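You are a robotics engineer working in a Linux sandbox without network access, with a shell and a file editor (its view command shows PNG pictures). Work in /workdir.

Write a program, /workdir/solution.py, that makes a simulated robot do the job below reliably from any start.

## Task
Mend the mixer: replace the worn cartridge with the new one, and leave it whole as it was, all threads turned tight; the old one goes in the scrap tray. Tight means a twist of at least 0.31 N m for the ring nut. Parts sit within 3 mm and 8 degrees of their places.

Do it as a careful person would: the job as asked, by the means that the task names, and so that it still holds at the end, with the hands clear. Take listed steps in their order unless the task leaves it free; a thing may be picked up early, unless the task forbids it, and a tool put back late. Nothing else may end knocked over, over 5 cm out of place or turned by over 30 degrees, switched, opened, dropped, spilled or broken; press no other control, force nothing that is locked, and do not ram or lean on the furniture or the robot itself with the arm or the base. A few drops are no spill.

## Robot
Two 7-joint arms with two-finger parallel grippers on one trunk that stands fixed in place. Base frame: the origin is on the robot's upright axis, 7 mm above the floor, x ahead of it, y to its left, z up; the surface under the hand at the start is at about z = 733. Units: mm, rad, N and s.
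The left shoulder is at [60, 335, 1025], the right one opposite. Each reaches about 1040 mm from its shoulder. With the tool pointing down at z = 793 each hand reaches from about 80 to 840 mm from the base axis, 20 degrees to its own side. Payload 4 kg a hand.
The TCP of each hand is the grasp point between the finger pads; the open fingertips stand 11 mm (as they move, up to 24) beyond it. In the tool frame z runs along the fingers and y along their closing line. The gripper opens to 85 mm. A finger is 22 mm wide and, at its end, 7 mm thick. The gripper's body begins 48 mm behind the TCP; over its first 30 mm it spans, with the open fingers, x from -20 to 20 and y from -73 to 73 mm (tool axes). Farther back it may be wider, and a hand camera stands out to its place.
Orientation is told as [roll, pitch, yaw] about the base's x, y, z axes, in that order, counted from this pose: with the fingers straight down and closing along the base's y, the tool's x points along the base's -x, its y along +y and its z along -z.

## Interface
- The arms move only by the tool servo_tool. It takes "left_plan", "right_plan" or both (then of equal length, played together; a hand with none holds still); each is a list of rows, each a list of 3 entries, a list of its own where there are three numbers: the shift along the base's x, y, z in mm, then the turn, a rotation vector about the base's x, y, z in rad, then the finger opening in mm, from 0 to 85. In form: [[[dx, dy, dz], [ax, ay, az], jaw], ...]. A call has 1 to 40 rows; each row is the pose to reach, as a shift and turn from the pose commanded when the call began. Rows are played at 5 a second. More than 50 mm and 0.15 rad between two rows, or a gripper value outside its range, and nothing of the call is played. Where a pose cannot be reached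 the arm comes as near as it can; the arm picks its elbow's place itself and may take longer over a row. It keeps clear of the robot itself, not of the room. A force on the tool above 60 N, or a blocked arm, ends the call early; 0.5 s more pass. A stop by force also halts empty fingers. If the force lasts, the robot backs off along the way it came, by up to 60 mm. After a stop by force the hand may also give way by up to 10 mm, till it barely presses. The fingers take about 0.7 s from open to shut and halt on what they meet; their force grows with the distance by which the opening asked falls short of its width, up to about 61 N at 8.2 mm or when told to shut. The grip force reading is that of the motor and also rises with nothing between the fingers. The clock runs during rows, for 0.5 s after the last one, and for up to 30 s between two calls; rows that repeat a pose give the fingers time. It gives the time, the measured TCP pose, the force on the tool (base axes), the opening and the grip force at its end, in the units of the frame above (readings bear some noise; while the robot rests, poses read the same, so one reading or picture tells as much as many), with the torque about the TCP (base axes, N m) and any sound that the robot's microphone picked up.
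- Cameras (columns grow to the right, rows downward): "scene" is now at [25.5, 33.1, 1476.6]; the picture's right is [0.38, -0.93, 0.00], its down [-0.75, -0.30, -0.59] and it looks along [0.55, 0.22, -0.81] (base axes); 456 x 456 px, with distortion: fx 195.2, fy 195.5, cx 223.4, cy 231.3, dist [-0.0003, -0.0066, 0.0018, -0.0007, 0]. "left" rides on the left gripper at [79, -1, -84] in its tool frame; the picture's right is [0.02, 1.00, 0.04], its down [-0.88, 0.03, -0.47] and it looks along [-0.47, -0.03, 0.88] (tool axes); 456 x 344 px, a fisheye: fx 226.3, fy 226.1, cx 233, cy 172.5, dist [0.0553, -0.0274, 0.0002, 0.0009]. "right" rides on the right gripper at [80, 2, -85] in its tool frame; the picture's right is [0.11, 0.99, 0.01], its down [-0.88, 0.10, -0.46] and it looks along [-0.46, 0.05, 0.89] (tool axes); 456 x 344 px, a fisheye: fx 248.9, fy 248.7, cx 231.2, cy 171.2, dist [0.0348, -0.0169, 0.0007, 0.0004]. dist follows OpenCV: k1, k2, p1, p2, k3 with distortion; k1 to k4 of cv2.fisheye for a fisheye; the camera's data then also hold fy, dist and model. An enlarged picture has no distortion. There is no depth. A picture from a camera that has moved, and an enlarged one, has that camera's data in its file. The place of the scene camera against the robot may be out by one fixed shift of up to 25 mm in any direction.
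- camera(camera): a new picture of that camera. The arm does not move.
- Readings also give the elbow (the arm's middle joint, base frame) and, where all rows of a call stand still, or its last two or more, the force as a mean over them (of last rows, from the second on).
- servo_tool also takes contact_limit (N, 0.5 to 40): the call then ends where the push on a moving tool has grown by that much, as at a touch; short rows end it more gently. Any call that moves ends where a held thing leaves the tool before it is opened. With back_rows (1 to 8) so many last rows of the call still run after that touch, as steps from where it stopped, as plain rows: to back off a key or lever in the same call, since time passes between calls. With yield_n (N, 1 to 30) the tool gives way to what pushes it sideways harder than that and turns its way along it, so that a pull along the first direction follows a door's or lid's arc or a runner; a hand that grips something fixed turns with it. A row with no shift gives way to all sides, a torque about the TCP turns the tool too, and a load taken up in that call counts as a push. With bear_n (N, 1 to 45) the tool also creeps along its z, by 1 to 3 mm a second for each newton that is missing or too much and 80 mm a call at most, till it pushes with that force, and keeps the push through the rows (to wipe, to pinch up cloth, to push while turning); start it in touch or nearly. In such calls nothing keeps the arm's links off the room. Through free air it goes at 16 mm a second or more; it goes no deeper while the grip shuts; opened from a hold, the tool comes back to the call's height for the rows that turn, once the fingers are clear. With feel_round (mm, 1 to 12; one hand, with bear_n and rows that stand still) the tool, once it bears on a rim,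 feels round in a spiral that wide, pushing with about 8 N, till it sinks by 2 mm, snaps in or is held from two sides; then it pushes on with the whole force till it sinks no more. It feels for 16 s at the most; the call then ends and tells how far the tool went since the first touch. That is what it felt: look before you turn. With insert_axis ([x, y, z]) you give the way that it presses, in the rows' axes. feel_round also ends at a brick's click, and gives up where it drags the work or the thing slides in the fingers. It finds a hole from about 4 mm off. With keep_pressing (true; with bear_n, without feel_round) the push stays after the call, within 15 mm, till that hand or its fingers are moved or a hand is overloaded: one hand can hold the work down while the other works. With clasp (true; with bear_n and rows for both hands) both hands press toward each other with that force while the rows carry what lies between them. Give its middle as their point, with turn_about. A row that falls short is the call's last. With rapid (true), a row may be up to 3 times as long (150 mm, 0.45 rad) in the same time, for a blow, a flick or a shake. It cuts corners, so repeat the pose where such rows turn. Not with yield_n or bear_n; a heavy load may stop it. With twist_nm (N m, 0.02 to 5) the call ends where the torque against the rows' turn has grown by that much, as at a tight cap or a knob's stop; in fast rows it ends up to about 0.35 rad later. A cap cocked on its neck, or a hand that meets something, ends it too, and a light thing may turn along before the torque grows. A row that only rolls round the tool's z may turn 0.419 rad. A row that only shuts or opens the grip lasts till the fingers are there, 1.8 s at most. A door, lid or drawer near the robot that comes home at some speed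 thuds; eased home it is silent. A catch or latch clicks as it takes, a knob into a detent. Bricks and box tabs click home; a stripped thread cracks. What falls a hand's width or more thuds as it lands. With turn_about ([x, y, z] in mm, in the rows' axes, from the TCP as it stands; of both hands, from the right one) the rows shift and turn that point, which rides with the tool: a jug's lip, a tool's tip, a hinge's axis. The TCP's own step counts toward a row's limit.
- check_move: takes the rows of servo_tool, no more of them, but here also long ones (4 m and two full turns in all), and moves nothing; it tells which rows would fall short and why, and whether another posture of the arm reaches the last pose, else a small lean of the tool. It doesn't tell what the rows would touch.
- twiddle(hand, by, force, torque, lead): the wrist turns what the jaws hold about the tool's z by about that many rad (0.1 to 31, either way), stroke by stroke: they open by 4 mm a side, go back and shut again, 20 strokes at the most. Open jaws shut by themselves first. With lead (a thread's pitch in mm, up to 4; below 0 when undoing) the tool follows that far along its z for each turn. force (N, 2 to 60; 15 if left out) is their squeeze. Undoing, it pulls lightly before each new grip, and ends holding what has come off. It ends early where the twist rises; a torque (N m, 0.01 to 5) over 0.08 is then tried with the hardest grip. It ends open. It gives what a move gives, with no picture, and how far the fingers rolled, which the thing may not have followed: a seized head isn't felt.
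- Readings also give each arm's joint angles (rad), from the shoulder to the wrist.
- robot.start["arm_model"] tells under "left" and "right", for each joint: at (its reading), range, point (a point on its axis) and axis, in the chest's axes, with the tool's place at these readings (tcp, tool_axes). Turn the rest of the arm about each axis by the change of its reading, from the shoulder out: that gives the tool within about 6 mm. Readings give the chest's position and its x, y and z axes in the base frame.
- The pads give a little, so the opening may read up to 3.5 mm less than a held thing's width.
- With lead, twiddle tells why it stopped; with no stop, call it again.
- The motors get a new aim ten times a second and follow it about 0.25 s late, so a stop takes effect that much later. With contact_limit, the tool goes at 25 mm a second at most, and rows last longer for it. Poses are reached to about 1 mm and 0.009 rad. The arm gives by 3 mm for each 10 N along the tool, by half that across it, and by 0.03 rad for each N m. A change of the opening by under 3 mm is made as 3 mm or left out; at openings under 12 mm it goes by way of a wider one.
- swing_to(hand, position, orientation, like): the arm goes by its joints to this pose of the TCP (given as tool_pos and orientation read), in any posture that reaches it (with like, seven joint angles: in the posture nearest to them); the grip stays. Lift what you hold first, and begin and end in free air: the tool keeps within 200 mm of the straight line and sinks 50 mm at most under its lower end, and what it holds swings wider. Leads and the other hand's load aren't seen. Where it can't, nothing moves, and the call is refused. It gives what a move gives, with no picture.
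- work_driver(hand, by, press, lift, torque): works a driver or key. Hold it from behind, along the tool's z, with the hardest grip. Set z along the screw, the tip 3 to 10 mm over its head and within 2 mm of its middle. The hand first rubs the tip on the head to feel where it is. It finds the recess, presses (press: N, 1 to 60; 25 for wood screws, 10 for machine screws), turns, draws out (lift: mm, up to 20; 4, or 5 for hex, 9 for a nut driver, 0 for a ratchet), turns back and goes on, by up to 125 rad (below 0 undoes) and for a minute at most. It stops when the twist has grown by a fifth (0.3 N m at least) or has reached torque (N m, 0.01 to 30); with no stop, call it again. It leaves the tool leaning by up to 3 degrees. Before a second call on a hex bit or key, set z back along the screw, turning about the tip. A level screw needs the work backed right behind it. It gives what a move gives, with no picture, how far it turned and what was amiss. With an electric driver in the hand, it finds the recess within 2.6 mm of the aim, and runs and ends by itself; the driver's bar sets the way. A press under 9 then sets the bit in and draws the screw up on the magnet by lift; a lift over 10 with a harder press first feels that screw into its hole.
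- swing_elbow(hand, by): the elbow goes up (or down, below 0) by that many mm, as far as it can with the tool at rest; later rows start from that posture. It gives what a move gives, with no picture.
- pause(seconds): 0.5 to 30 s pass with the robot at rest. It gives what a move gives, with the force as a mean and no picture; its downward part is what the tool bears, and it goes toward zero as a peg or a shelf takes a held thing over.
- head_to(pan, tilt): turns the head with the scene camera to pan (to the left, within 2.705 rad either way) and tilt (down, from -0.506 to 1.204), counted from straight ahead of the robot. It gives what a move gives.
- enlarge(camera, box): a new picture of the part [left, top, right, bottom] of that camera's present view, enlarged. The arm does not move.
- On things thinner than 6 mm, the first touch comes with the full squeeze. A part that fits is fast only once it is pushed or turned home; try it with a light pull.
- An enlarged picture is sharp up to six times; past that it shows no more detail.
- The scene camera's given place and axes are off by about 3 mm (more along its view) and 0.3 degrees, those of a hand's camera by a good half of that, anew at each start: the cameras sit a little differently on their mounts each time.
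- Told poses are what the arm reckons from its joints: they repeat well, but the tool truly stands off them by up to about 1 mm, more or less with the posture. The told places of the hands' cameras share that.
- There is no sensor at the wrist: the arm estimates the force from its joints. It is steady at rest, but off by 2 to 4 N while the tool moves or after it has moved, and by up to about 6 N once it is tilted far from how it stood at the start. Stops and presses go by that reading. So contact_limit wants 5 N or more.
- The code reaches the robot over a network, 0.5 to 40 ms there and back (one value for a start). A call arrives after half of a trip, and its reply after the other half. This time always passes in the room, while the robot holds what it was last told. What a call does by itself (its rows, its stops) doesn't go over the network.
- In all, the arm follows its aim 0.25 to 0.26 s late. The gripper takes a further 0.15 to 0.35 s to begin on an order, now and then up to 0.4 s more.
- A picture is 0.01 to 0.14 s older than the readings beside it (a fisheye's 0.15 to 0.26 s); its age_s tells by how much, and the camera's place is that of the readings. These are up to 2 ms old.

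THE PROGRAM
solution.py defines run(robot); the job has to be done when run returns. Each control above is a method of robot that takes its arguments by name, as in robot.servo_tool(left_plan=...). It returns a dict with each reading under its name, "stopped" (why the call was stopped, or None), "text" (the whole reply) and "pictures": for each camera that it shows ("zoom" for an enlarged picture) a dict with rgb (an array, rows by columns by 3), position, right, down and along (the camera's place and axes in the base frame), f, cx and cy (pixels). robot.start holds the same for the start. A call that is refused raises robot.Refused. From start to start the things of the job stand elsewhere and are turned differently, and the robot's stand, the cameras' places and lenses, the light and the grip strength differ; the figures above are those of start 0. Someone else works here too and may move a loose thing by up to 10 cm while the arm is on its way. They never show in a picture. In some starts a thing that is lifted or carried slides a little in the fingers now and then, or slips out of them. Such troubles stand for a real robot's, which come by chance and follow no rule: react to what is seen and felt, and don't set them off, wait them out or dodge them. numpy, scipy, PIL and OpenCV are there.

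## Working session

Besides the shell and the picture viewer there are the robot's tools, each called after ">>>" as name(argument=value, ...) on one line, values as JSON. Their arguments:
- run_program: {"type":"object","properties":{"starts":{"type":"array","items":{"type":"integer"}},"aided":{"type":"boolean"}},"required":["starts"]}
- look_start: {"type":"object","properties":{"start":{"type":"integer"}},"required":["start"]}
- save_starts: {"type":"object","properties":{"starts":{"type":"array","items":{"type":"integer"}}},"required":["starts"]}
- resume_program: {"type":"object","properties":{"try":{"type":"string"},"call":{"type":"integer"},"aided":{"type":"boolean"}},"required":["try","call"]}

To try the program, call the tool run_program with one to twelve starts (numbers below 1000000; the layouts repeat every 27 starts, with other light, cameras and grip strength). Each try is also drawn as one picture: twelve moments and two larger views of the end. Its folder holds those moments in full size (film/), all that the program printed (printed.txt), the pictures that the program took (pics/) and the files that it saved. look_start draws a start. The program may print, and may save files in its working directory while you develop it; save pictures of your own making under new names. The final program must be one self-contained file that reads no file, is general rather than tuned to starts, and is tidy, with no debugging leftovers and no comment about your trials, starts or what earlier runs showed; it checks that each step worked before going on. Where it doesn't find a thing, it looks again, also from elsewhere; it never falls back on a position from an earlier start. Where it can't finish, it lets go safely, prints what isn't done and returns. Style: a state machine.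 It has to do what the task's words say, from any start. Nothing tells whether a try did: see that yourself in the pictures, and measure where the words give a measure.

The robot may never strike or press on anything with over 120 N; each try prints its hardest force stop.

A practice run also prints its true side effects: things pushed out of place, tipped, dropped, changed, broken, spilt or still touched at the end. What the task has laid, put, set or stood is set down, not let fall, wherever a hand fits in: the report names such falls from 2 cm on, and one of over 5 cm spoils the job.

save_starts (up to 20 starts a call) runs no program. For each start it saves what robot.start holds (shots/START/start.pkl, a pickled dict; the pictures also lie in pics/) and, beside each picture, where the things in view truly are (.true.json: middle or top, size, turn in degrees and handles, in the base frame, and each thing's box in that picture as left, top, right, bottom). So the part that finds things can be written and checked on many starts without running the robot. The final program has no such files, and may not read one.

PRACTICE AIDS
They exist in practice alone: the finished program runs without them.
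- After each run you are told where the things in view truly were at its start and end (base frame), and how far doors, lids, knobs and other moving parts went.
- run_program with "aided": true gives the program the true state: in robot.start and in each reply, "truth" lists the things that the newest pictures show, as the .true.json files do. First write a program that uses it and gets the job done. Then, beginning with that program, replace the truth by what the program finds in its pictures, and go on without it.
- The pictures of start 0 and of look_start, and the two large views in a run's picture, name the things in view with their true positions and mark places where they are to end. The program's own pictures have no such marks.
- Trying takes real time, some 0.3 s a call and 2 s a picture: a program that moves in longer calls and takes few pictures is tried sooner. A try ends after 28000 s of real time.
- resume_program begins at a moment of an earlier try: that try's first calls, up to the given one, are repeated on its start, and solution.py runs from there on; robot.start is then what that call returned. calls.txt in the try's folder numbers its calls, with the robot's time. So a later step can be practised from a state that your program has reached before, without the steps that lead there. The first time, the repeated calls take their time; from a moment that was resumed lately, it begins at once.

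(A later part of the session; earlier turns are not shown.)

```bash
cd /workdir && wc -l dev/src/*.py && cat build.sh && cat ed.py
```

```text
  128 dev/src/a_base.py
  133 dev/src/b_view.py
  260 dev/src/c_solid.py
  146 dev/src/d_things.py
  231 dev/src/e_arm.py
  316 dev/src/f_bench.py
  231 dev/src/g_plan.py
  551 dev/src/h_job.py
 1996 total
#!/bin/bash
cd /workdir; cat dev/src/*.py > solution.py; [ "$1" = final ] || cat dev/debug.py >> solution.py; python -m py_compile solution.py; wc -l solution.py
import glob
def sub(letter, old, new, count=1):
    f=glob.glob(f'/workdir/dev/src/{letter}_*.py')[0]; s=open(f).read()
    assert s.count(old)>=1 and (count==0 or s.count(old)==count), (letter, s.count(old), old[:60])
    open(f,'w').write(s.replace(old,new))
def method(letter, name, new):
    """Replace a whole method (4-space indent) by new text."""
    import re
    f=glob.glob(f'/workdir/dev/src/{letter}_*.py')[0]; s=open(f).read()
    m=re.search(r'^    def '+name+r'\(.*?\n(?=\n+(?:    (?:def|@|#)|\S|\Z))', s, re.S|re.M)
    assert m, name
    open(f,'w').write(s[:m.start()]+new.lstrip('\n')+s[m.end():] if new else s[:m.start()]+s[m.end()+1:])
```

```bash
cd /workdir && cat dev/src/a_base.py dev/src/e_arm.py
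```

```text
"""Replace the worn cartridge of a mixer tap.

A state machine takes off the lever, stop ring, dome and ring nut, puts the worn cartridge
in the scrap tray, fits the new one and builds the mixer up again. Things are located by
fitting their shapes to the edges in the hand cameras' pictures, and every step is checked
by sight or by feel. Units are mm, rad, N and N m; a pose is a 4 x 4 matrix.
"""
import math
from collections import deque
from contextlib import suppress
from dataclasses import dataclass, replace
from enum import Enum, auto
from functools import cached_property, lru_cache
from itertools import combinations, islice
from operator import itemgetter

import cv2
import numpy as np
from scipy import ndimage
from scipy.spatial.transform import Rotation

UP = np.array([0.0, 0.0, 1.0])
TURNS = np.arange(-11, 13) * math.pi / 12
first = itemgetter(0)


class Setback(Exception):
    """A step did not work; it is worth looking again and retrying."""


# ---------------------------------------------------------------- poses

def frame(axes=np.eye(3), origin=(0, 0, 0)):
    pose = np.eye(4)
    pose[:3, :3], pose[:3, 3] = axes, origin
    return pose


def shift(x=0.0, y=0.0, z=0.0):
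    return frame(origin=(x, y, z))


def turn(x=0.0, y=0.0, z=0.0):
    return frame(Rotation.from_rotvec([x, y, z]).as_matrix())


def inv(pose):
    return np.linalg.inv(pose)


def apply(pose, points):
    return np.asarray(points, float) @ pose[:3, :3].T + pose[:3, 3]


def norm(vectors):
    return np.linalg.norm(vectors, axis=-1)


def unit(vectors):
    return vectors / (norm(vectors)[..., None] + 1e-12)


def wrap(angle):
    return (angle + math.pi) % math.tau - math.pi


def turn_between(a, b):
    """Rotation vector, in base axes, that takes pose a's axes to pose b's."""
    return Rotation.from_matrix(b[:3, :3] @ a[:3, :3].T).as_rotvec()


def between(a, b, share):
    """The pose that share of the straight way from a to b."""
    axes = (turn(*turn_between(a, b) * share) @ a)[:3, :3]
    return frame(axes, a[:3, 3] + (b[:3, 3] - a[:3, 3]) * share)


def apart(a, b):
    """Distance and angle between two poses."""
    return norm(a[:3, 3] - b[:3, 3]), norm(turn_between(a, b))


def close(a, b, distance, angle):
    return norm(a[:3, 3] - b[:3, 3]) < distance and norm(turn_between(a, b)) < angle


def heading(pose):
    """How far a pose is turned about the vertical, judged by its y axis."""
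    return math.atan2(-pose[0, 1], pose[1, 1])


def upright(position, yaw=0.0):
    return shift(*position) @ turn(z=yaw)


def turn_about(centre, angle):
    """The motion that turns things about the vertical through the centre."""
    return upright(centre, angle) @ shift(*-centre)


def tilt(pose):
    return math.acos(np.clip(pose[2, 2], -1, 1))


def tool_pose(position, yaw=0.0, lean=0.0):
    """Fingers down; at yaw 0 the camera is on the robot's side, and lean points them away."""
    return upright(position, yaw) @ turn(y=math.pi - lean)


def hanging(tool):
    """The tool pose, tilted the shortest way until the fingers point down."""
    axis = unit(np.cross(UP, tool[:3, 2]))
    return frame((turn(*axis * (math.pi - tilt(tool))) @ tool)[:3, :3], tool[:3, 3])


def grid(*axes):
    return np.stack(np.meshgrid(*axes, indexing="ij"), -1).reshape(-1, len(axes))


def around(reach, step):
    return np.arange(-round(reach / step), round(reach / step) + 1) * step


def circle(radius, z, count):
    angle = (np.arange(count) + 0.5) * math.tau / count
    return np.stack([radius * np.cos(angle), radius * np.sin(angle), np.full(count, z)], -1)


class Arm:
    """One arm with its gripper and camera."""

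    WRIST = 309.5                   # from the TCP back to the wrist
    UPPER_ARM, FOREARM = 421.0, 314.0
    REACH = 728.0                   # from the shoulder to the wrist
    WEIGHTS = 19.7, 17.5, 12.4      # of the arm, as if at its elbow, wrist and TCP
    MOTOR = 35500.0                 # the shoulder's torque, in N mm
    SPIN = 2.45                     # of the hand, either way from where its camera faces outward
    TOUCH = 6.0

    def __init__(self, robot, side):
        self.robot, self.side = robot, side
        self.outward = 1 if side == "left" else -1
        self.shoulder = np.array([60.0, 330.0 * self.outward, 1025.0])
        self.jaw = 85.0
        self.idle_twists = deque(maxlen=12)
        self.heard = ""
        self.read(robot.start)
        self.aim = self.pose
        self.lens = View(robot.start["pictures"][side])
        self.mount = inv(self.pose) @ self.lens.pose
        self.correction = np.eye(4)
        self.table_colours = []     # in the enlarged pictures, which have a cast of their own
        self.resting = False
        self.refused = []           # goals that the arm turned out not to reach

    def read(self, reply):
        axes = Rotation.from_euler("xyz", reply[f"{self.side}_orientation"]).as_matrix()
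        self.pose = frame(axes, reply[f"{self.side}_tool_pos"]) @ turn(y=math.pi)
        self.joints = reply[f"{self.side}_joint angles"]
        self.elbow = reply[f"{self.side}_elbow"]
        self.gap = min(reply[f"{self.side}_finger_gap"], 85.0)
        self.force = reply[f"{self.side}_wrist_force"]
        self.heard += str(reply.get("heard", ""))
        twist = reply[f"{self.side}_torque"][2]
        if self.jaw > 0:
            self.idle_twists.append(twist)
        self.twist = twist - np.mean(self.idle_twists)

    # where the hand can be

    def pose_at(self, joints):
        model = self.robot.start["arm_model"][self.side]
        pose = shift(*self.robot.start["chest position"])
        for point, axis, at, angle in zip(model["point"], model["axis"], model["at"], joints):
            pose = pose @ shift(*point) @ turn(*np.multiply(axis, angle - at)) @ inv(shift(*point))
        return pose @ frame(np.transpose(model["tool_axes"]), model["tcp"])

    @property
    def contorted(self):
        return (abs(self.joints[4]) > 1.7 or self.joints[5] < 0.1
                or abs(self.spin(self.pose)) > self.SPIN + 0.1)

    def to_wrist(self, pose):
        return pose[:3, 3] - self.WRIST * pose[:3, 2] - self.shoulder

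    def bearing(self, pose):
        x, y, _ = self.to_wrist(pose)
        return math.atan2(y, x)

    def spin(self, pose):
        return wrap(heading(pose) - self.bearing(pose) - math.pi)

    def reaches(self, pose):
        wrist = self.to_wrist(pose)
        return (norm(wrist) <= self.REACH and norm(wrist[:2]) > 280
                and abs(self.spin(pose)) <= self.SPIN
                and not any(close(pose, goal, 30, 0.2) for goal in self.refused))

    def strength(self, pose):
        """The upward pull that the shoulder has left over, with the elbow out to the side."""
        wrist = self.to_wrist(pose)
        along = (norm(wrist) + (self.UPPER_ARM**2 - self.FOREARM**2) / norm(wrist)) / 2
        aside = self.outward * math.sqrt(max(self.UPPER_ARM**2 - along**2, 0))
        elbow = along * unit(wrist) + aside * unit(np.cross(UP, wrist))
        levers = np.array([elbow, wrist, pose[:3, 3] - self.shoulder])[:, :2] @ unit(elbow[:2])
        return (self.MOTOR - levers @ self.WEIGHTS) / levers[2]

    def drawn_in(self, pose):
        """The pose, moved level toward the shoulder as far as the arm's length demands."""
        x, y, z = self.to_wrist(pose)
        share = min(math.sqrt(max(self.REACH**2 - z**2, 0)) / math.hypot(x, y) - 1, 0)
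        return shift(x * share, y * share) @ pose

    def route(self, goal, height):
        """Corners of the way up to that height, across, and down to the goal."""
        start, end = (self.drawn_in(shift(z=height - pose[2, 3]) @ pose)
                      for pose in (self.aim, goal))
        swing = self.spin(end) + self.bearing(end) - self.spin(start) - self.bearing(start)
        halfway = tool_pose((start[:3, 3] + end[:3, 3]) / 2, heading(start) + swing / 2)
        return [start] + [self.drawn_in(halfway)] * (abs(swing) > 2.6) + [end, goal]

    # moving

    def row(self, pose):
        return [(pose[:3, 3] - self.aim[:3, 3]).tolist(), turn_between(self.aim, pose).tolist(),
                float(self.jaw)]

    def servo(self, rows, goal, **options):
        """Plays the rows, which end at the goal. Returns why they stopped early, or None."""
        reply = self.robot.servo_tool(**{f"{self.side}_plan": rows}, **options)
        self.read(reply)
        self.aim = self.pose if reply["stopped"] else goal
        return reply["stopped"]

    def slide(self, goal, step, **options):
        """Goes straight to the goal at an even pace, for moves in touch with something."""
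        distance, angle = apart(self.aim, goal)
        count = min(math.ceil(max(distance / step, angle / 0.1, 1)), 40)
        rows = [self.row(between(self.aim, goal, (k + 1) / count)) for k in range(count)]
        return self.servo(rows, goal, **options)

    def move(self, goal):
        """Goes straight to the goal through free air, easing in and out."""
        distance, angle = apart(self.aim, goal)
        count = min(math.ceil(max(distance / 26, math.sqrt(distance) / 2, angle / 0.095, 1)), 39)
        shares = np.minimum(np.arange(1, count + 2) / count, 1)
        rows = [self.row(between(self.aim, goal, s * s * (3 - 2 * s))) for s in shares]
        stopped = self.servo(rows, goal)
        distance, angle = apart(self.pose, goal)
        # The commanded pose is not told; it is the mean about which the measured ones scatter.
        self.aim = between(self.aim, self.pose, 0.5 if distance < 1.5 else 1)
        if stopped or distance > 8 or angle > 0.08:
            raise Setback(stopped or "the hand fell short of its goal")

    def can_follow(self, corners):
        rows = [self.row(between(a, b, share)) for a, b in zip([self.aim, *corners], corners)
                for share in np.linspace(0.2, 1, 5)]
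        for before, row in zip(rows, rows[1:]):
            if norm(np.subtract(row[1], before[1])) > math.pi:      # past half a turn
                row[1] = (row[1] - math.tau * unit(np.array(row[1]))).tolist()
        return "fall short" not in self.robot.check_move(**{f"{self.side}_plan": rows})["text"]

    def revolve(self, centre, angle, rise=0.0, step=0.14, rest=0, **options):
        """Turns the hand about the vertical through the centre."""
        count = math.ceil(abs(angle) / step)
        shares = np.minimum(np.arange(1, count + rest + 1) / count, 1).tolist()
        rows = [[[0, 0, rise * s], [0, 0, angle * s], float(self.jaw)] for s in shares]
        goal = shift(z=rise) @ turn_about(centre, angle) @ self.aim
        return self.servo(rows, goal, turn_about=(centre - self.aim[:3, 3]).tolist(), **options)

    def set_jaw(self, opening):
        self.jaw = min(opening, 85.0)
        self.servo([self.row(self.aim)] * 2, self.aim)

    def nudge(self, rise, attitude):
        """One step up or down under load, giving way sideways and keeping to this attitude."""
        x, y, _ = self.force
        axes = (turn(*0.7 * turn_between(self.pose, attitude)) @ self.aim)[:3, :3]
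        goal = frame(axes, self.aim[:3, 3] + (0.2 * x, 0.2 * y, rise))
        return self.servo([self.row(between(self.aim, goal, s)) for s in (0.5, 1, 1)], goal)

    def pull_up(self, start, rise):
        """Pulls step by step while the arm follows. True if it got that high over the start."""
        height = start[2, 3] + rise
        while self.aim[2, 3] - 22 < self.pose[2, 3] < height:
            if self.nudge(3, start):
                break
        risen = self.pose[2, 3] >= height
        self.slide(frame(start[:3, :3], self.pose[:3, 3]), 8)
        return risen

    def pull_hard(self, start, rise):
        """Pulls up with the elbow out to the side, where less falls on the shoulder's motor."""
        drop = max(self.elbow[2] - self.shoulder[2] - 130, 20)
        self.read(self.robot.swing_elbow(hand=self.side, by=-drop))
        risen = self.pull_up(start, rise)
        self.read(self.robot.swing_elbow(hand=self.side, by=drop))
        return risen

    def bear_down(self, attitude, force, floor):
        """Pushes down step by step up to that force, that height or a snap."""
        for _ in range(30):
            lack = force - self.force[2]
            home = lack < 0 or self.pose[2, 3] < floor or "snap" in self.heard
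            if home or self.nudge(-min(5, 1 + 0.6 * lack), attitude):
                break
        self.slide(frame(attitude[:3, :3], self.pose[:3, 3]), 8)

    def swing(self, joints):
        goal = self.pose_at(joints) @ turn(y=math.pi)
        angles = Rotation.from_matrix(goal[:3, :3]).as_euler("xyz")
        self.read(self.robot.swing_to(hand=self.side, position=goal[:3, 3].tolist(),
                                      orientation=angles.tolist(), like=joints.tolist()))
        self.aim = self.pose

    def rest(self):
        """Swings to the arm's own side with the elbow up, in as few stages as it can."""
        posture = [-0.5, 0.3, 0, 1.38, 0, 1.46, math.copysign(1.7, self.joints[6])]
        for stages in (1, 3, 7):
            with suppress(self.robot.Refused):
                for joints in np.linspace(self.joints, posture, stages + 1)[1:]:
                    self.swing(joints)
                self.resting = True
                return
        raise Setback(f"the {self.side} arm finds no way to its side")

    # looking

    def screens(self):
        return [Body(gripper_shape(round(self.gap)), self.pose)]

    def view(self):
        picture = self.robot.camera(camera=self.side)["pictures"][self.side]
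        return View(picture, self.correction, self.screens())

    def zoom(self, point, radius):
        camera = self.pose @ self.mount @ self.correction
        half = int(np.clip(self.lens.focal[0] * radius / norm(point - camera[:3, 3]), 38, 170))
        x, y = np.clip(self.lens.project(point, camera), half, self.lens.size - half).astype(int)
        reply = self.robot.enlarge(
            camera=self.side, box=[int(x - half), int(y - half), int(x + half), int(y + half)])
        view = View(reply["pictures"]["zoom"], self.correction, self.screens())
        self.table_colours.append(view.table)
        view.table = np.median(self.table_colours, 0)
        return view

    def calibrate(self):
        """Corrects the camera's given place by where it sees the open finger pads."""
        views = [self.zoom(apply(self.pose, (3, y, -6)), 27) for y in (-44, 44)]
        for view in views:
            view.screens = []
        self.table_colours.clear()
        camera = views[0].pose
        fit = Fit(views, [Body(pad_shape(85), self.pose)], frame(self.pose[:3, :3], camera[:3, 3]),
                  [3, 3, 3, 0.003, 0.003, 0.003], moves(around(6, 1), around(5, 1), around(7, 1)))
        if fit.support > 0.5:
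            self.correction = self.correction @ inv(camera) @ inv(fit.motion) @ camera
```

```bash
cd /workdir && cat dev/src/f_bench.py dev/src/g_plan.py
```

```text
# ---------------------------------------------------------------- what is seen on the table

class Bench:
    """What is known of the table and the things on it, and how pictures add to that."""

    CELL = 5
    LOW, HIGH = np.array([200, -1100]), np.array([1200, 1100])
    FAIR_FIT, GOOD_FIT = 0.3, 0.4

    def __init__(self):
        self.lever = Part("lever", LEVER, is_black, seat=120.3, hold=8, waist=51.4, foot=8,
                          lift=40, snug=6, tug=3, sag=0.049)
        self.ring = Part("stop ring", RING, is_red, seat=118.3, hold=6, waist=27.8, foot=2,
                         lift=40, snug=6.5, tug=3)
        self.dome = Part("dome cover", DOME, is_black, seat=95.4, hold=7.5, waist=51.6, foot=7.5,
                         lift=55, snug=7, tug=17)
        self.nut = Part("ring nut", NUT, is_brass, seat=97.6, hold=6, waist=45.6, foot=6,
                        lift=53, snug=7, tug=5)
        self.worn = Part("worn cartridge", CARTRIDGE, is_tan, seat=71.2, hold=41.5, waist=22.9,
                         foot=15, lift=46, snug=26, tug=24, push=50)
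        self.new = replace(self.worn, name="new cartridge", colour=is_blue, place=Place.UNKNOWN)
        self.parts = [self.lever, self.ring, self.dome, self.nut, self.worn, self.new]
        self.mixer = self.tray = None
        self.ruled_out = []         # places where a lost part only seemed to be
        self.size, self.level = 1.0, 733.0
        xs, ys = (np.arange(low, high, self.CELL) for low, high in zip(self.LOW, self.HIGH))
        self.cells = grid(xs, ys, [0]).reshape(len(xs), len(ys), 3)
        self.bare = np.zeros(self.cells.shape[:2])          # distance to the bare table's border
        self.back = np.full(self.cells.shape[:2], np.inf)   # distance to what stands behind

    def body(self, part, pose=None):
        return Body(part.shape, part.pose if pose is None else pose, self.size)

    def centre(self, part):
        return apply(part.pose, part.middle * self.size * UP)

    def footing(self, part):
        """The point under a loose part's middle: on the table, or on what it is perched on."""
        lowest = self.body(part).pieces()[0].skin()[:, 2].min()
        perched = lowest > self.level + 50 and self.at_mixer(part.pose, 150)
        return np.append(self.centre(part)[:2], lowest if perched else self.level)

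    def stance(self, part):
        """The held part's pose when put down with its middle over the origin."""
        pose = part.pose if part.fallen else upright((0, 0, 0), heading(part.pose))
        x, y, _ = apply(pose, part.middle * self.size * UP)
        return shift(-x, -y, -self.body(part, pose).skin()[:, 2].min()) @ pose

    def seat(self, part):
        return self.mixer @ shift(z=part.seat * self.size)

    def seated(self, part):
        up = shift(z=part.middle)
        return self.body(part, self.seat(part) @ up @ turn(y=-part.sag) @ inv(up))

    def stack(self, but=None):
        """The mixer and the parts that are on it."""
        if self.mixer is None:
            return []
        return [Body(MIXER, self.mixer, self.size)] + [
            self.seated(p) for p in self.parts if p.place is Place.MIXER and p is not but]

    def loose(self, but=None):
        return [self.tray] * (self.tray is not None) + [
            self.body(p) for p in self.parts
            if p.place in (Place.TABLE, Place.TRAY) and p is not but]

    def held(self):
        return [self.body(p) for p in self.parts if p.place is Place.HAND]

    def at_mixer(self, pose, reach=20):
        return norm(pose[:2, 3] - self.mixer[:2, 3]) < reach

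    def in_tray(self, part):
        floor = self.tray.pieces()[0]
        return floor.distance(np.append(self.centre(part)[:2], self.tray.pose[2, 3] + 2)) < -1

    def at(self, chart, points):
        index = np.rint((points[..., :2] - self.LOW) / self.CELL).astype(int)
        return chart[tuple(np.clip(index, 0, np.array(chart.shape) - 1).T)]

    def room(self, points, bodies):
        """Distance from each point to these bodies and to whatever leans at the table's back."""
        height = points[:, 2] - self.level
        back = self.at(self.back, points - np.outer(height, [0.25, 0, 0]))
        return np.min([np.maximum(back, height - 310), *(b.distance(points) for b in bodies)], 0)

    # the survey

    def chart(self, views):
        """Maps the bare table, and what stands behind it, from wide views."""
        cells = self.cells + self.level * UP
        bare = np.any([view.sample(view.bare, cells) for view in views], 0)
        known = np.any([b.distance(cells) < 20 for b in self.stack() + self.loose()], 0)
        bulk = ndimage.distance_transform_edt(~(bare | known)) * self.CELL > 40
        bulk &= np.logical_or.accumulate(bare)
        self.bare = ndimage.distance_transform_edt(bare | known) * self.CELL
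        self.back = ndimage.distance_transform_edt(~bulk) * self.CELL - 40

    def find_mixer(self, views):
        """Looks for a slim dark column and fits the mixer's shape there."""
        spots = grid(np.arange(350, 950, 6), np.arange(-800, 800, 6), [self.level])
        score = np.zeros(len(spots))
        for view in views:
            dark = is_black(*view.tones) & ~view.cover()
            aside = unit(np.cross(UP, spots - view.eye))
            for height, offset in grid(np.arange(20, 150, 25), [-45, -15, 0, 15, 45]):
                hits = view.sample(dark, spots + offset * aside + height * UP)
                score += hits * (1 if abs(offset) < 25 else -0.8)
        for _ in range(3):
            spot = spots[np.argmax(score)]
            score[norm(spots - spot) < 50] = 0
            self.mixer = shift(*spot)
            column = [body.pieces()[0] for body in self.stack()]
            fit = Fit(views, column, self.mixer, [5, 5, 8, 0, 0, 0],
                      moves(around(16, 4), around(12, 4), around(16, 4)), 8)
            self.mixer = best_turn(views, Body(MIXER, fit.motion @ self.mixer), tolerance=6)
            fit = Fit(views, self.stack(), self.mixer, [5, 5, 8, 0, 0, 0.1], catch=8)
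            self.mixer = fit.motion @ self.mixer
            if fit.support > 0.25:
                self.level = self.mixer[2, 3]
                return True
        self.mixer = None
        return False

    def patches(self, view, colour, height, area, but=(), amid=0.15):
        """Patches of a colour and at least that area, laid at this height.

        They are ranked by the share of table round them, which must be over amid.
        """
        hiding = [*(body if colour is is_black else body.pieces()[0] for body in self.stack()),
                  *(self.body(p) for p in self.parts if p.place in (Place.TABLE, Place.HAND)), *but]
        label, count = ndimage.label(ndimage.binary_opening(
            colour(*view.tones) & ~view.cover(hiding)))
        ground = view.bare | view.cover(self.stack() + self.loose() + hiding)
        found = []
        for patch in (label == k + 1 for k in range(count)):
            points = view.on_level(np.argwhere(patch)[:, ::-1], self.level + height)
            if np.sum(view.pixels_per_mm(points)**-2) > area:
                away = ndimage.distance_transform_edt(~patch)
                found.append((ground[(away > 5) & (away < 18)].mean(), points))
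        return [points for share, points in sorted(found, key=first)[::-1] if share > amid]

    def find_tray(self, view, amid):
        """Takes a red patch of its size amid the table for the tray. True if it is all in view."""
        for patch in self.patches(view, is_red, 25, 1500, amid=amid):
            centre, sides, angle = cv2.minAreaRect(patch[:, :2].astype(np.float32))
            if 45 < min(sides) and max(sides) < 200:
                pose = upright((*centre, self.level), math.radians(angle))
                self.tray = Body(tray_shape(*sides), pose)
                return min(sides) > 95 and max(sides) > 128
        return False

    def footings(self, part, view):
        """Points on which the part may rest: under patches of its colour, or on the mixer."""
        but = [Body(self.tray.shape, self.tray.pose, 1.05)] if part.colour is is_red else []
        height, area = min(part.middle, 17), part.radius**2 / 2
        for patch in self.patches(view, part.colour, height, area, but)[:5]:
            if np.ptp(patch, axis=0).max() < 150:
                yield np.append(np.median(patch[:, :2], 0), self.level)
        if self.at_mixer(view.pose, 200):
            perches = [(0, 0, max(part.seat, 103)), (-55, 0, 71), (-95, 0, 71)]
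            yield from apply(self.mixer, self.size * np.array(perches))

    def find_part(self, part, arm, wide):
        """Looks closely wherever this wide view suggests that the part may be."""
        for footing in filter(self.is_open, self.footings(part, wide)):
            view = arm.zoom(footing + 12 * UP, 70)
            support = self.see_stance(part, [view], footing)
            clutter = 0.2 * (footing[2] > self.level) + max(0.7 - self.exposure(part, view), 0)
            if support > self.FAIR_FIT + clutter and self.is_open(self.footing(part)):
                part.place = Place.TABLE
                return True
        return False

    def is_open(self, footing):
        return self.at(self.back, footing) > 0 and all(
            norm(footing - other) > 20 for other in self.ruled_out)

    # close looks

    def exposure(self, part, view):
        """The share of a loose part that the mixer does not hide."""
        return in_sight(self.body(part).skin(), view.eye, self.stack()).mean()

    def see_stance(self, part, views, footing):
        """Fits the part resting near this point, any way up. Returns how well it fits."""
        def guess(tip, yaw):
            height = max(part.middle * abs(math.cos(tip)), part.radius * math.sin(tip))
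            pivot = shift(*footing + (height * self.size + 5 * abs(math.sin(2 * tip))) * UP)
            stance = turn(z=yaw) @ turn(y=tip) @ shift(z=-part.middle * self.size)
            outline = Outline(views[:1], [core.moved(pivot @ stance)], pivot)
            support, move = outline.best_move(3, wide)
            return support, pivot @ move, stance

        def attempt(pivot, stance):
            supports = []
            for view, play, search in zip(views, (1, 0.2), (near, sightwise(views[0], pivot, 6))):
                fit = Fit([view], [core.moved(pivot @ stance)], pivot,
                          np.repeat([5 * play**0.5, 0.15 * play], 3), search, 2.5, others)
                pivot = fit.motion @ pivot
                supports.append(fit.support)
            pose = pivot @ stance
            return np.mean(supports) - self.doubt(part, pose, views[-1]), pose

        core, others = self.body(part, np.eye(4)).pieces()[0], self.stack() + self.loose(but=part)
        wide, near = moves(around(28, 2), around(28, 2)), moves(around(4, 1), around(4, 1))
        tips = np.arange(5 if part is self.ring else 9) * math.pi / 8   # the ring has no top side
        guesses = [guess(tip, yaw) for tip in tips for yaw
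                   in np.linspace(0, math.tau, round(1 + 19 * math.sin(tip)), endpoint=False)]
        likeliest = [guesses[0], guesses[-1], *sorted(guesses[1:-1], key=first)[-8:]]
        support, pose = max((attempt(pivot, stance) for _, pivot, stance in likeliest), key=first)
        part.pose = best_turn(views[-1:], self.body(part, pose), others) if part.keyed else pose
        return support

    def doubt(self, part, pose, view):
        """What speaks against this pose: being askew, inside something or short of its colour."""
        skin = self.body(part, pose).pieces()[0].skin()
        sunk = np.mean(self.room(skin, self.stack() + self.loose(but=part)) < -1)
        coloured = view.sample(part.colour(*view.tones), 0.9 * skin + 0.1 * skin.mean(0)).mean()
        return 0.05 * abs(math.sin(2 * tilt(pose))) + 0.5 * sunk + max(0.3 - 1.5 * coloured, 0)

    def see_part(self, part, view, reach):
        """Fits a loose part near where it is thought to be. True if it is there."""
        others = self.stack() + self.loose(but=part)
        body, pivot = self.body(part), shift(*self.centre(part))
        if self.exposure(part, view) < 0.4:
            return True             # under the spout, the earlier look has to do
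        tipped = tilt(body.pose) > 0.05
        fit = Fit([view], body.pieces()[:1], pivot, np.repeat([3, 0.08 * tipped], 3),
                  moves(around(reach, 1.2), around(reach, 1.2)), 2, others)
        body = body.moved(fit.motion)
        if part.keyed:
            body.pose = best_turn([view], body, others)
            fit = Fit([view], [body], fit.motion @ pivot, [1, 1, 1, 0, 0, 0.05], others=others)
            body = body.moved(fit.motion)
        if fit.support > self.GOOD_FIT:
            part.pose = body.pose
        return fit.support > self.GOOD_FIT

    def see_held(self, part, view, tool):
        """Fits the part in the fingers, where it may have slid or tilted. True if it is there."""
        def attempt(roll, search):
            pose = pivot @ turn(x=roll)
            body = self.body(part).moved(pose @ inv(pivot))
            fit = Fit([view], [body], pose, [2, 0.5, 2, 0.01, 0.05, 0.08 * part.keyed], search, 2)
            return fit.support, fit.motion @ body.pose

        axis, closing = part.pose[:3, 2], tool[:3, 1]
        across, skew = unit(np.cross(closing, axis)), math.asin(closing @ axis)
        pivot = frame(np.column_stack([across, np.cross(axis, across), axis]),
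                      apply(part.pose, (part.foot if part.fallen else part.hold) * UP))
        near = moves(around(3, 1), around(1, 1), around(3, 1), around(0.06, 0.06),
                     around(0.05 * part.keyed, 0.05))
        far = moves(around(9, 1.5), [0], around(12, 1.5), around(0.42, 0.06))
        rolls = np.linspace(skew, 0, 1 + int(abs(skew) / 0.06))     # the pads may square it
        support, pose = likelier(*(max((attempt(roll, search) for roll in rolls), key=first)
                                   for search in (near, far)))
        if support > self.GOOD_FIT:
            part.pose = pose
        return support > self.GOOD_FIT

    def see_mixer(self, view, but=None, reach=3):
        """Fits the mixer, leaving out a part that may not be in its seat."""
        others = self.held() + ([self.seated(but)] if but else [])
        top = shift(z=110 * self.size)
        pivot = self.mixer @ top
        fit = Fit([view], self.stack(but), pivot, [2, 2, 3, 0.004, 0.004, 0.02],
                  sightwise(view, pivot, reach), 2, others)
        if fit.support < self.FAIR_FIT:
            raise Setback("the mixer is not seen where it should be")
        seen = fit.motion @ pivot
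        self.mixer = upright(seen[:3, 3], heading(seen)) @ inv(top)

    def see_mounted(self, part, view, least=GOOD_FIT):
        """Fits the part on the mixer, at any height over its seat. True if it is there."""
        def attempt(heights):
            search = moves(around(1, 1), around(1, 1), heights, yaw=around(0.15 * part.keyed, 0.03))
            fit = Fit([view], [body], body.pose @ shift(z=part.hold),
                      [0.5, 0.5, 0.7, 0.02, 0.02, 0.05 * part.keyed], search,
                      others=self.stack(but=part))
            return fit.support, fit.motion @ body.pose

        self.see_mixer(view, but=part)
        body = self.seated(part)
        support, pose = likelier(attempt(around(1, 1)), attempt(np.arange(2, part.lift - 8)))
        if support > least:
            part.pose = pose
        return support > least

    def see_seated(self, part, view):
        """True if the part is home, judged more strictly across the line of sight than along."""
        if not self.see_mounted(part, view):
            return False
        seated = self.seated(part).pose
        aside = np.cross(part.pose[:3, 3] - seated[:3, 3], unit(seated[:3, 3] - view.eye))
        return norm(aside) < 1.6 and close(part.pose, seated, 3.5, 0.12)

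    def measure_mixer(self, views):
        """Finds the size at which close views from two sides put the mixer in the same place."""
        rays = []
        for view in views:
            self.see_mixer(view, reach=15)
            self.mixer = best_turn([view], self.stack()[0], self.stack()[1:], 1.5)
            self.see_mixer(view)
            rays.append(apply(self.mixer, 135 * self.size * UP) - view.eye)
        spread = rays[0] - rays[1]
        growth = (views[1].eye - views[0].eye) @ spread / (spread @ spread)
        if abs(self.size * growth - 1) > 0.12:
            raise Setback("two views of the mixer disagree")
        self.size *= growth
        tops = [view.eye + growth * ray for view, ray in zip(views, rays)]
        self.mixer[:3, 3] = np.mean(tops, 0) - 135 * self.size * UP
        self.level = self.mixer[2, 3]


# ---------------------------------------------------------------- choosing grips, places and ways

def cheapest(options, surcharge):
    """Of (cost, *choice) options the one whose cost plus surcharge(*choice) is least.

    Returns that sum and the choice, or infinity and None.
    """
    best = math.inf, None
    for cost, *choice in sorted(options, key=first):
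        if cost >= best[0]:
            break
        best = min(best, (cost + surcharge(*choice), choice), key=first)
    return best


def covers_top(grip):
    """True if this grip leaves no room for another hand at the part's top."""
    return grip[2, 2] < -0.1


class Planner:
    """Picks tool poses that an arm reaches and that keep the hand clear of other things.

    A grip is the pose of the tool in the frame of the part that it holds.
    """

    PLAY = 16                       # by which the open fingers are wider than a part
    RELAY = 6.0                     # cost of putting a part down on the way and taking it anew

    def __init__(self, bench, arms):
        self.bench, self.arms = bench, arms
        self.tried = []             # tool poses of earlier picks, so that a retry differs

    @property
    def worker(self):
        """The arm that works at the mixer."""
        return self.nearest(self.bench.mixer[:3, 3])

    def nearest(self, point):
        return min(self.arms, key=lambda arm: norm(arm.shoulder - point))

    def opening(self, part):
        return round(part.width * self.bench.size + self.PLAY)

    def backed(self, tool, rise):
        """The tool pose drawn back that high: straight up at the mixer, else along the fingers."""
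        if self.bench.at_mixer(tool):
            return shift(z=rise) @ tool
        return tool @ shift(z=rise / min(tool[2, 2], -0.5))

    def strain(self, arm, part, pose, grip):
        """How awkward it is to take the part from this pose, or put it there, with this grip."""
        bench, tool, hand = self.bench, pose @ grip, hand_skin(self.opening(part))
        hover = self.backed(tool, part.lift)
        if not (arm.reaches(tool) and arm.reaches(hover)):
            return math.inf
        if apply(tool, hand[hand[:, 2] < -18])[:, 2].min() < bench.level + 6:
            return math.inf
        load = bench.body(part, inv(grip)).skin()[::4]
        way = [tool, between(tool, hover, 0.5), hover, shift(z=30) @ hover]
        points = np.concatenate([apply(step, hand) for step in way]
                                + [apply(step, load) for step in way[2:]])
        points[:, 2] = np.maximum(points[:, 2], bench.level + 9)    # low floors do not count
        others = bench.loose(but=part) + bench.stack() * (not bench.at_mixer(pose, 2))
        room = bench.room(points, others).min()
        if room < 3:
            return math.inf
        return 15 / min(room, 25) - 0.6 + 2 * max(abs(arm.spin(tool)) - 2.15, 0)

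    def grip(self, part, pose, yaw, lean=0.0, roll=0.0):
        """The grip with the ends of the pads on the part, from above with these angles."""
        fallen = tilt(pose) > FALLEN
        height, width = (part.foot, 2 * part.radius) if fallen else (part.hold, part.waist)
        point = upright(apply(pose, height * self.bench.size * UP), yaw) @ turn(x=roll)
        rise = (11 - PAD_CORNER) * abs(math.sin(lean)) + 22 * abs(roll)
        rise -= 0.4 * part.radius * math.sin(tilt(pose)) * fallen       # well round a lying part
        depth = fingertip(width * self.bench.size) - PAD_CORNER
        return inv(pose) @ point @ tool_pose(rise * UP, 0, lean) @ shift(z=-depth)

    def grips(self, part, pose):
        """(cost, grip) of the ways to hold the part there; cheapest is upright, facing the key."""
        fallen = tilt(pose) > FALLEN
        facing = heading(pose) if abs(pose[2, 2]) > 0.98 else math.atan2(pose[1, 2], pose[0, 2])
        skew = 0.3 if fallen and part.shape is CARTRIDGE else 0.14      # that the pads put right
        for twist, lean, roll in grid(TURNS, around(1.05, 0.15), around(0.3 * fallen, 0.15)):
            grip = self.grip(part, pose, facing + math.pi + twist, lean, roll)
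            lengthwise, crosswise, axial = np.abs(grip[:3, 1])
            on_handle = part.shape is LEVER and (crosswise if fallen else lengthwise) > 0.55
            if axial < skew and not on_handle:
                relay = self.RELAY * (fallen and covers_top(grip))
                yield 0.4 * abs(twist) + 8 * (abs(lean) + axial) + 12 * abs(roll) + relay, grip

    def goals(self, part, place):
        """(cost, pose) of the ways in which the part may end up in that place."""
        if place is Place.TRAY:
            floor, stance = apply(self.bench.tray.pose, 4 * UP), self.bench.stance(part)
            return [(0.05 * abs(angle), upright(floor, angle) @ stance) for angle in TURNS]
        return [(2 * abs(angle), self.bench.seat(part) @ turn(z=angle))
                for angle in ([0] if part.keyed else TURNS)]

    def delivery(self, arm, grip, part, place):
        """Cost and [pose of the part] of putting it in that place with this arm and grip."""
        key_hidden = part.keyed and abs(wrap(heading(grip) - math.pi)) > 0.9
        if place is Place.MIXER and (arm is not self.worker or key_hidden or part.fallen):
            return math.inf, None
        return cheapest(self.goals(part, place), lambda pose: self.strain(arm, part, pose, grip))

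    def handling(self, part, place, tug=0):
        """The best arm and grip for the part in that place, and for pulling on it that hard."""
        def surcharge(arm, grip):
            weakness = max(tug - arm.strength(pose @ grip), 0)
            return self.strain(arm, part, pose, grip) + weakness

        pose = min(self.goals(part, place), key=first)[1]
        options = [(cost + (arm is not self.worker), arm, grip) for cost, grip
                   in self.grips(part, pose) for arm in self.arms
                   if arm is self.worker or place is not Place.MIXER]
        _, choice = cheapest(options, surcharge)
        if choice is None:
            raise Setback(f"no hand reaches the place of the {part.name} {place.value}")
        return choice

    def pick(self, part, place):
        """The best arm and grip for taking the part from the table toward that place."""
        def surcharge(arm, grip):
            strain = self.strain(arm, part, part.pose, grip)
            if strain == math.inf:
                return strain
            tool = part.pose @ grip
            elsewhere = not close(arm.aim, self.backed(tool, part.lift), 8, 0.2)
            repeats = sum(close(tool, earlier, 8, 0.1) for earlier in self.tried)
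            onward, _ = self.delivery(arm, grip, part, place)
            return strain + elsewhere + 1.5 * repeats + min(onward, self.RELAY)

        _, choice = cheapest([(cost + arm.resting, arm, grip) for cost, grip
                              in self.grips(part, part.pose) for arm in self.arms], surcharge)
        if choice is None:
            raise Setback(f"no hand gets at the {part.name}")
        return choice

    def parking(self, arm, grip, part, place):
        """A free pose on the table from which the held part can later go on to that place."""
        def surcharge(spot, angle):
            pose = upright(spot, angle) @ stance
            if not all(user.reaches(pose @ hold) for user, hold in users):
                return math.inf
            points = apply(pose, skin)
            if bench.at(bench.bare, points).min() < 20 or bench.room(points, others).min() < 35:
                return math.inf
            return 3 * sum(self.strain(user, part, pose, hold) for user, hold in users)

        bench, stance = self.bench, self.bench.stance(part)
        anew = arm, inv(stance) @ hanging(stance @ grip)
        users = [(arm, grip), anew if part.fallen else self.handling(part, place)]
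        others, skin = bench.stack() + bench.loose(), bench.body(part, np.eye(4)).skin()
        spots = bench.cells[::4, ::4].reshape(-1, 3) + bench.level * UP
        spots = spots[(bench.at(bench.bare, spots) > 45) & (bench.room(spots, others) > 60)]
        costs = norm(spots[:, :2] - part.pose[:2, 3]) / 150
        for user, _ in users:
            costs += np.maximum(np.abs(norm(spots[:, :2] - user.shoulder[:2]) - 510) - 100, 0) / 40
        costs += np.maximum(130 - bench.at(bench.back, spots), 0) / 50
        _, choice = cheapest([(cost + 0.5 * abs(angle), spot, angle) for cost, spot
                              in zip(costs, spots) for angle in TURNS[1::2]], surcharge)
        if choice is None:
            raise Setback(f"there is no free place for the {part.name}")
        return upright(*choice) @ stance

    def lowest_clear(self, tools):
        """How far these tool poses have to be raised to be clear of everything."""
        points = np.concatenate([apply(tool, hand_skin(85)) for tool in tools])
        others = self.bench.stack() + self.bench.loose()
        rise = 0
        while self.bench.room(points + rise * UP, others).min() < 20:
            rise += 20
        return rise

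    def meeting(self, giver, held, part):
        """The part's pose at a hand-over, its top toward the other hand, and that hand's grip."""
        tool = (shift(460, 0, self.bench.level + 150) @ turn(x=giver.outward * math.pi / 2)
                @ tool_pose((0, 0, 0), math.pi))
        grips = [self.grip(part, np.eye(4), heading(held) + side * math.pi / 2)
                 for side in (-1, 1)]
        grip = max(grips, key=lambda grip: (tool @ inv(grip) @ held @ giver.mount)[2, 3])
        rise = self.lowest_clear([hand @ shift(z=-back) for hand in (tool, tool @ inv(grip) @ held)
                                  for back in range(0, 400, 50)])
        return shift(z=rise) @ tool @ inv(grip), grip

    def viewpoints(self, arm, point, height, aside):
        """Two clear tool poses, that high over the point and aside, that see it from two sides."""
        def option(spin):
            tool = arm.drawn_in(tool_pose(above, outward + spin) @ shift(x=aside))
            while rise := self.lowest_clear([tool]):
                tool = arm.drawn_in(shift(z=rise) @ tool)
            eye = (tool @ arm.mount)[:3, 3]
            return spin, in_sight(point + circle(15, 0, 12), eye, self.bench.stack()).mean(), tool

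        def merit(pair):
            (spin_a, seen_a, _), (spin_b, seen_b, _) = pair
            return 3 * (seen_a + seen_b) - abs(spin_a + 1.4) / 3 - abs(spin_b - 1.4) / 3

        above = point + height * UP
        outward = arm.bearing(tool_pose(above)) + math.pi
        pairs = combinations(map(option, around(2.1, 0.7)), 2)
        return [tool for _, _, tool in max(pairs, key=merit)]

    def stroke(self, arm, direction):
        """How far the hand at the nut can turn that way."""
        nut, angle = self.bench.nut, 0.0
        grip = inv(self.bench.seat(nut)) @ arm.aim
        while abs(angle) < 2.7:
            pose = self.bench.seat(nut) @ turn(z=angle + 0.2 * direction)
            if self.strain(arm, nut, pose, grip) > 1.5 or arm.spin(pose @ grip) * direction > 1.9:
                break
            angle += 0.2 * direction
        return angle

    def route(self, arm, goal):
        """The lowest way to the goal on which the hand and its load pass over everything."""
        load = [apply(inv(arm.pose), body.skin()[::3]) for body in self.bench.held() if not arm.jaw]
        skin = np.concatenate([hand_skin(round(max(arm.gap, arm.jaw))), *load])
        others = self.bench.stack() + self.bench.loose()
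        for height in max(arm.aim[2, 3], goal[2, 3]) + np.arange(0, 400, 12):
            corners = arm.route(goal, height)
            poses = [between(a, b, share) for a, b in zip(corners, corners[1:-1])
                     for share in np.linspace(0, 1, 2 + int(np.dot(apart(a, b), [0.06, 6])))]
            points = np.concatenate([apply(pose, skin) for pose in poses])
            if self.bench.room(points, others).min() > 18:
                return corners
        raise Setback("there is no clear way")
```

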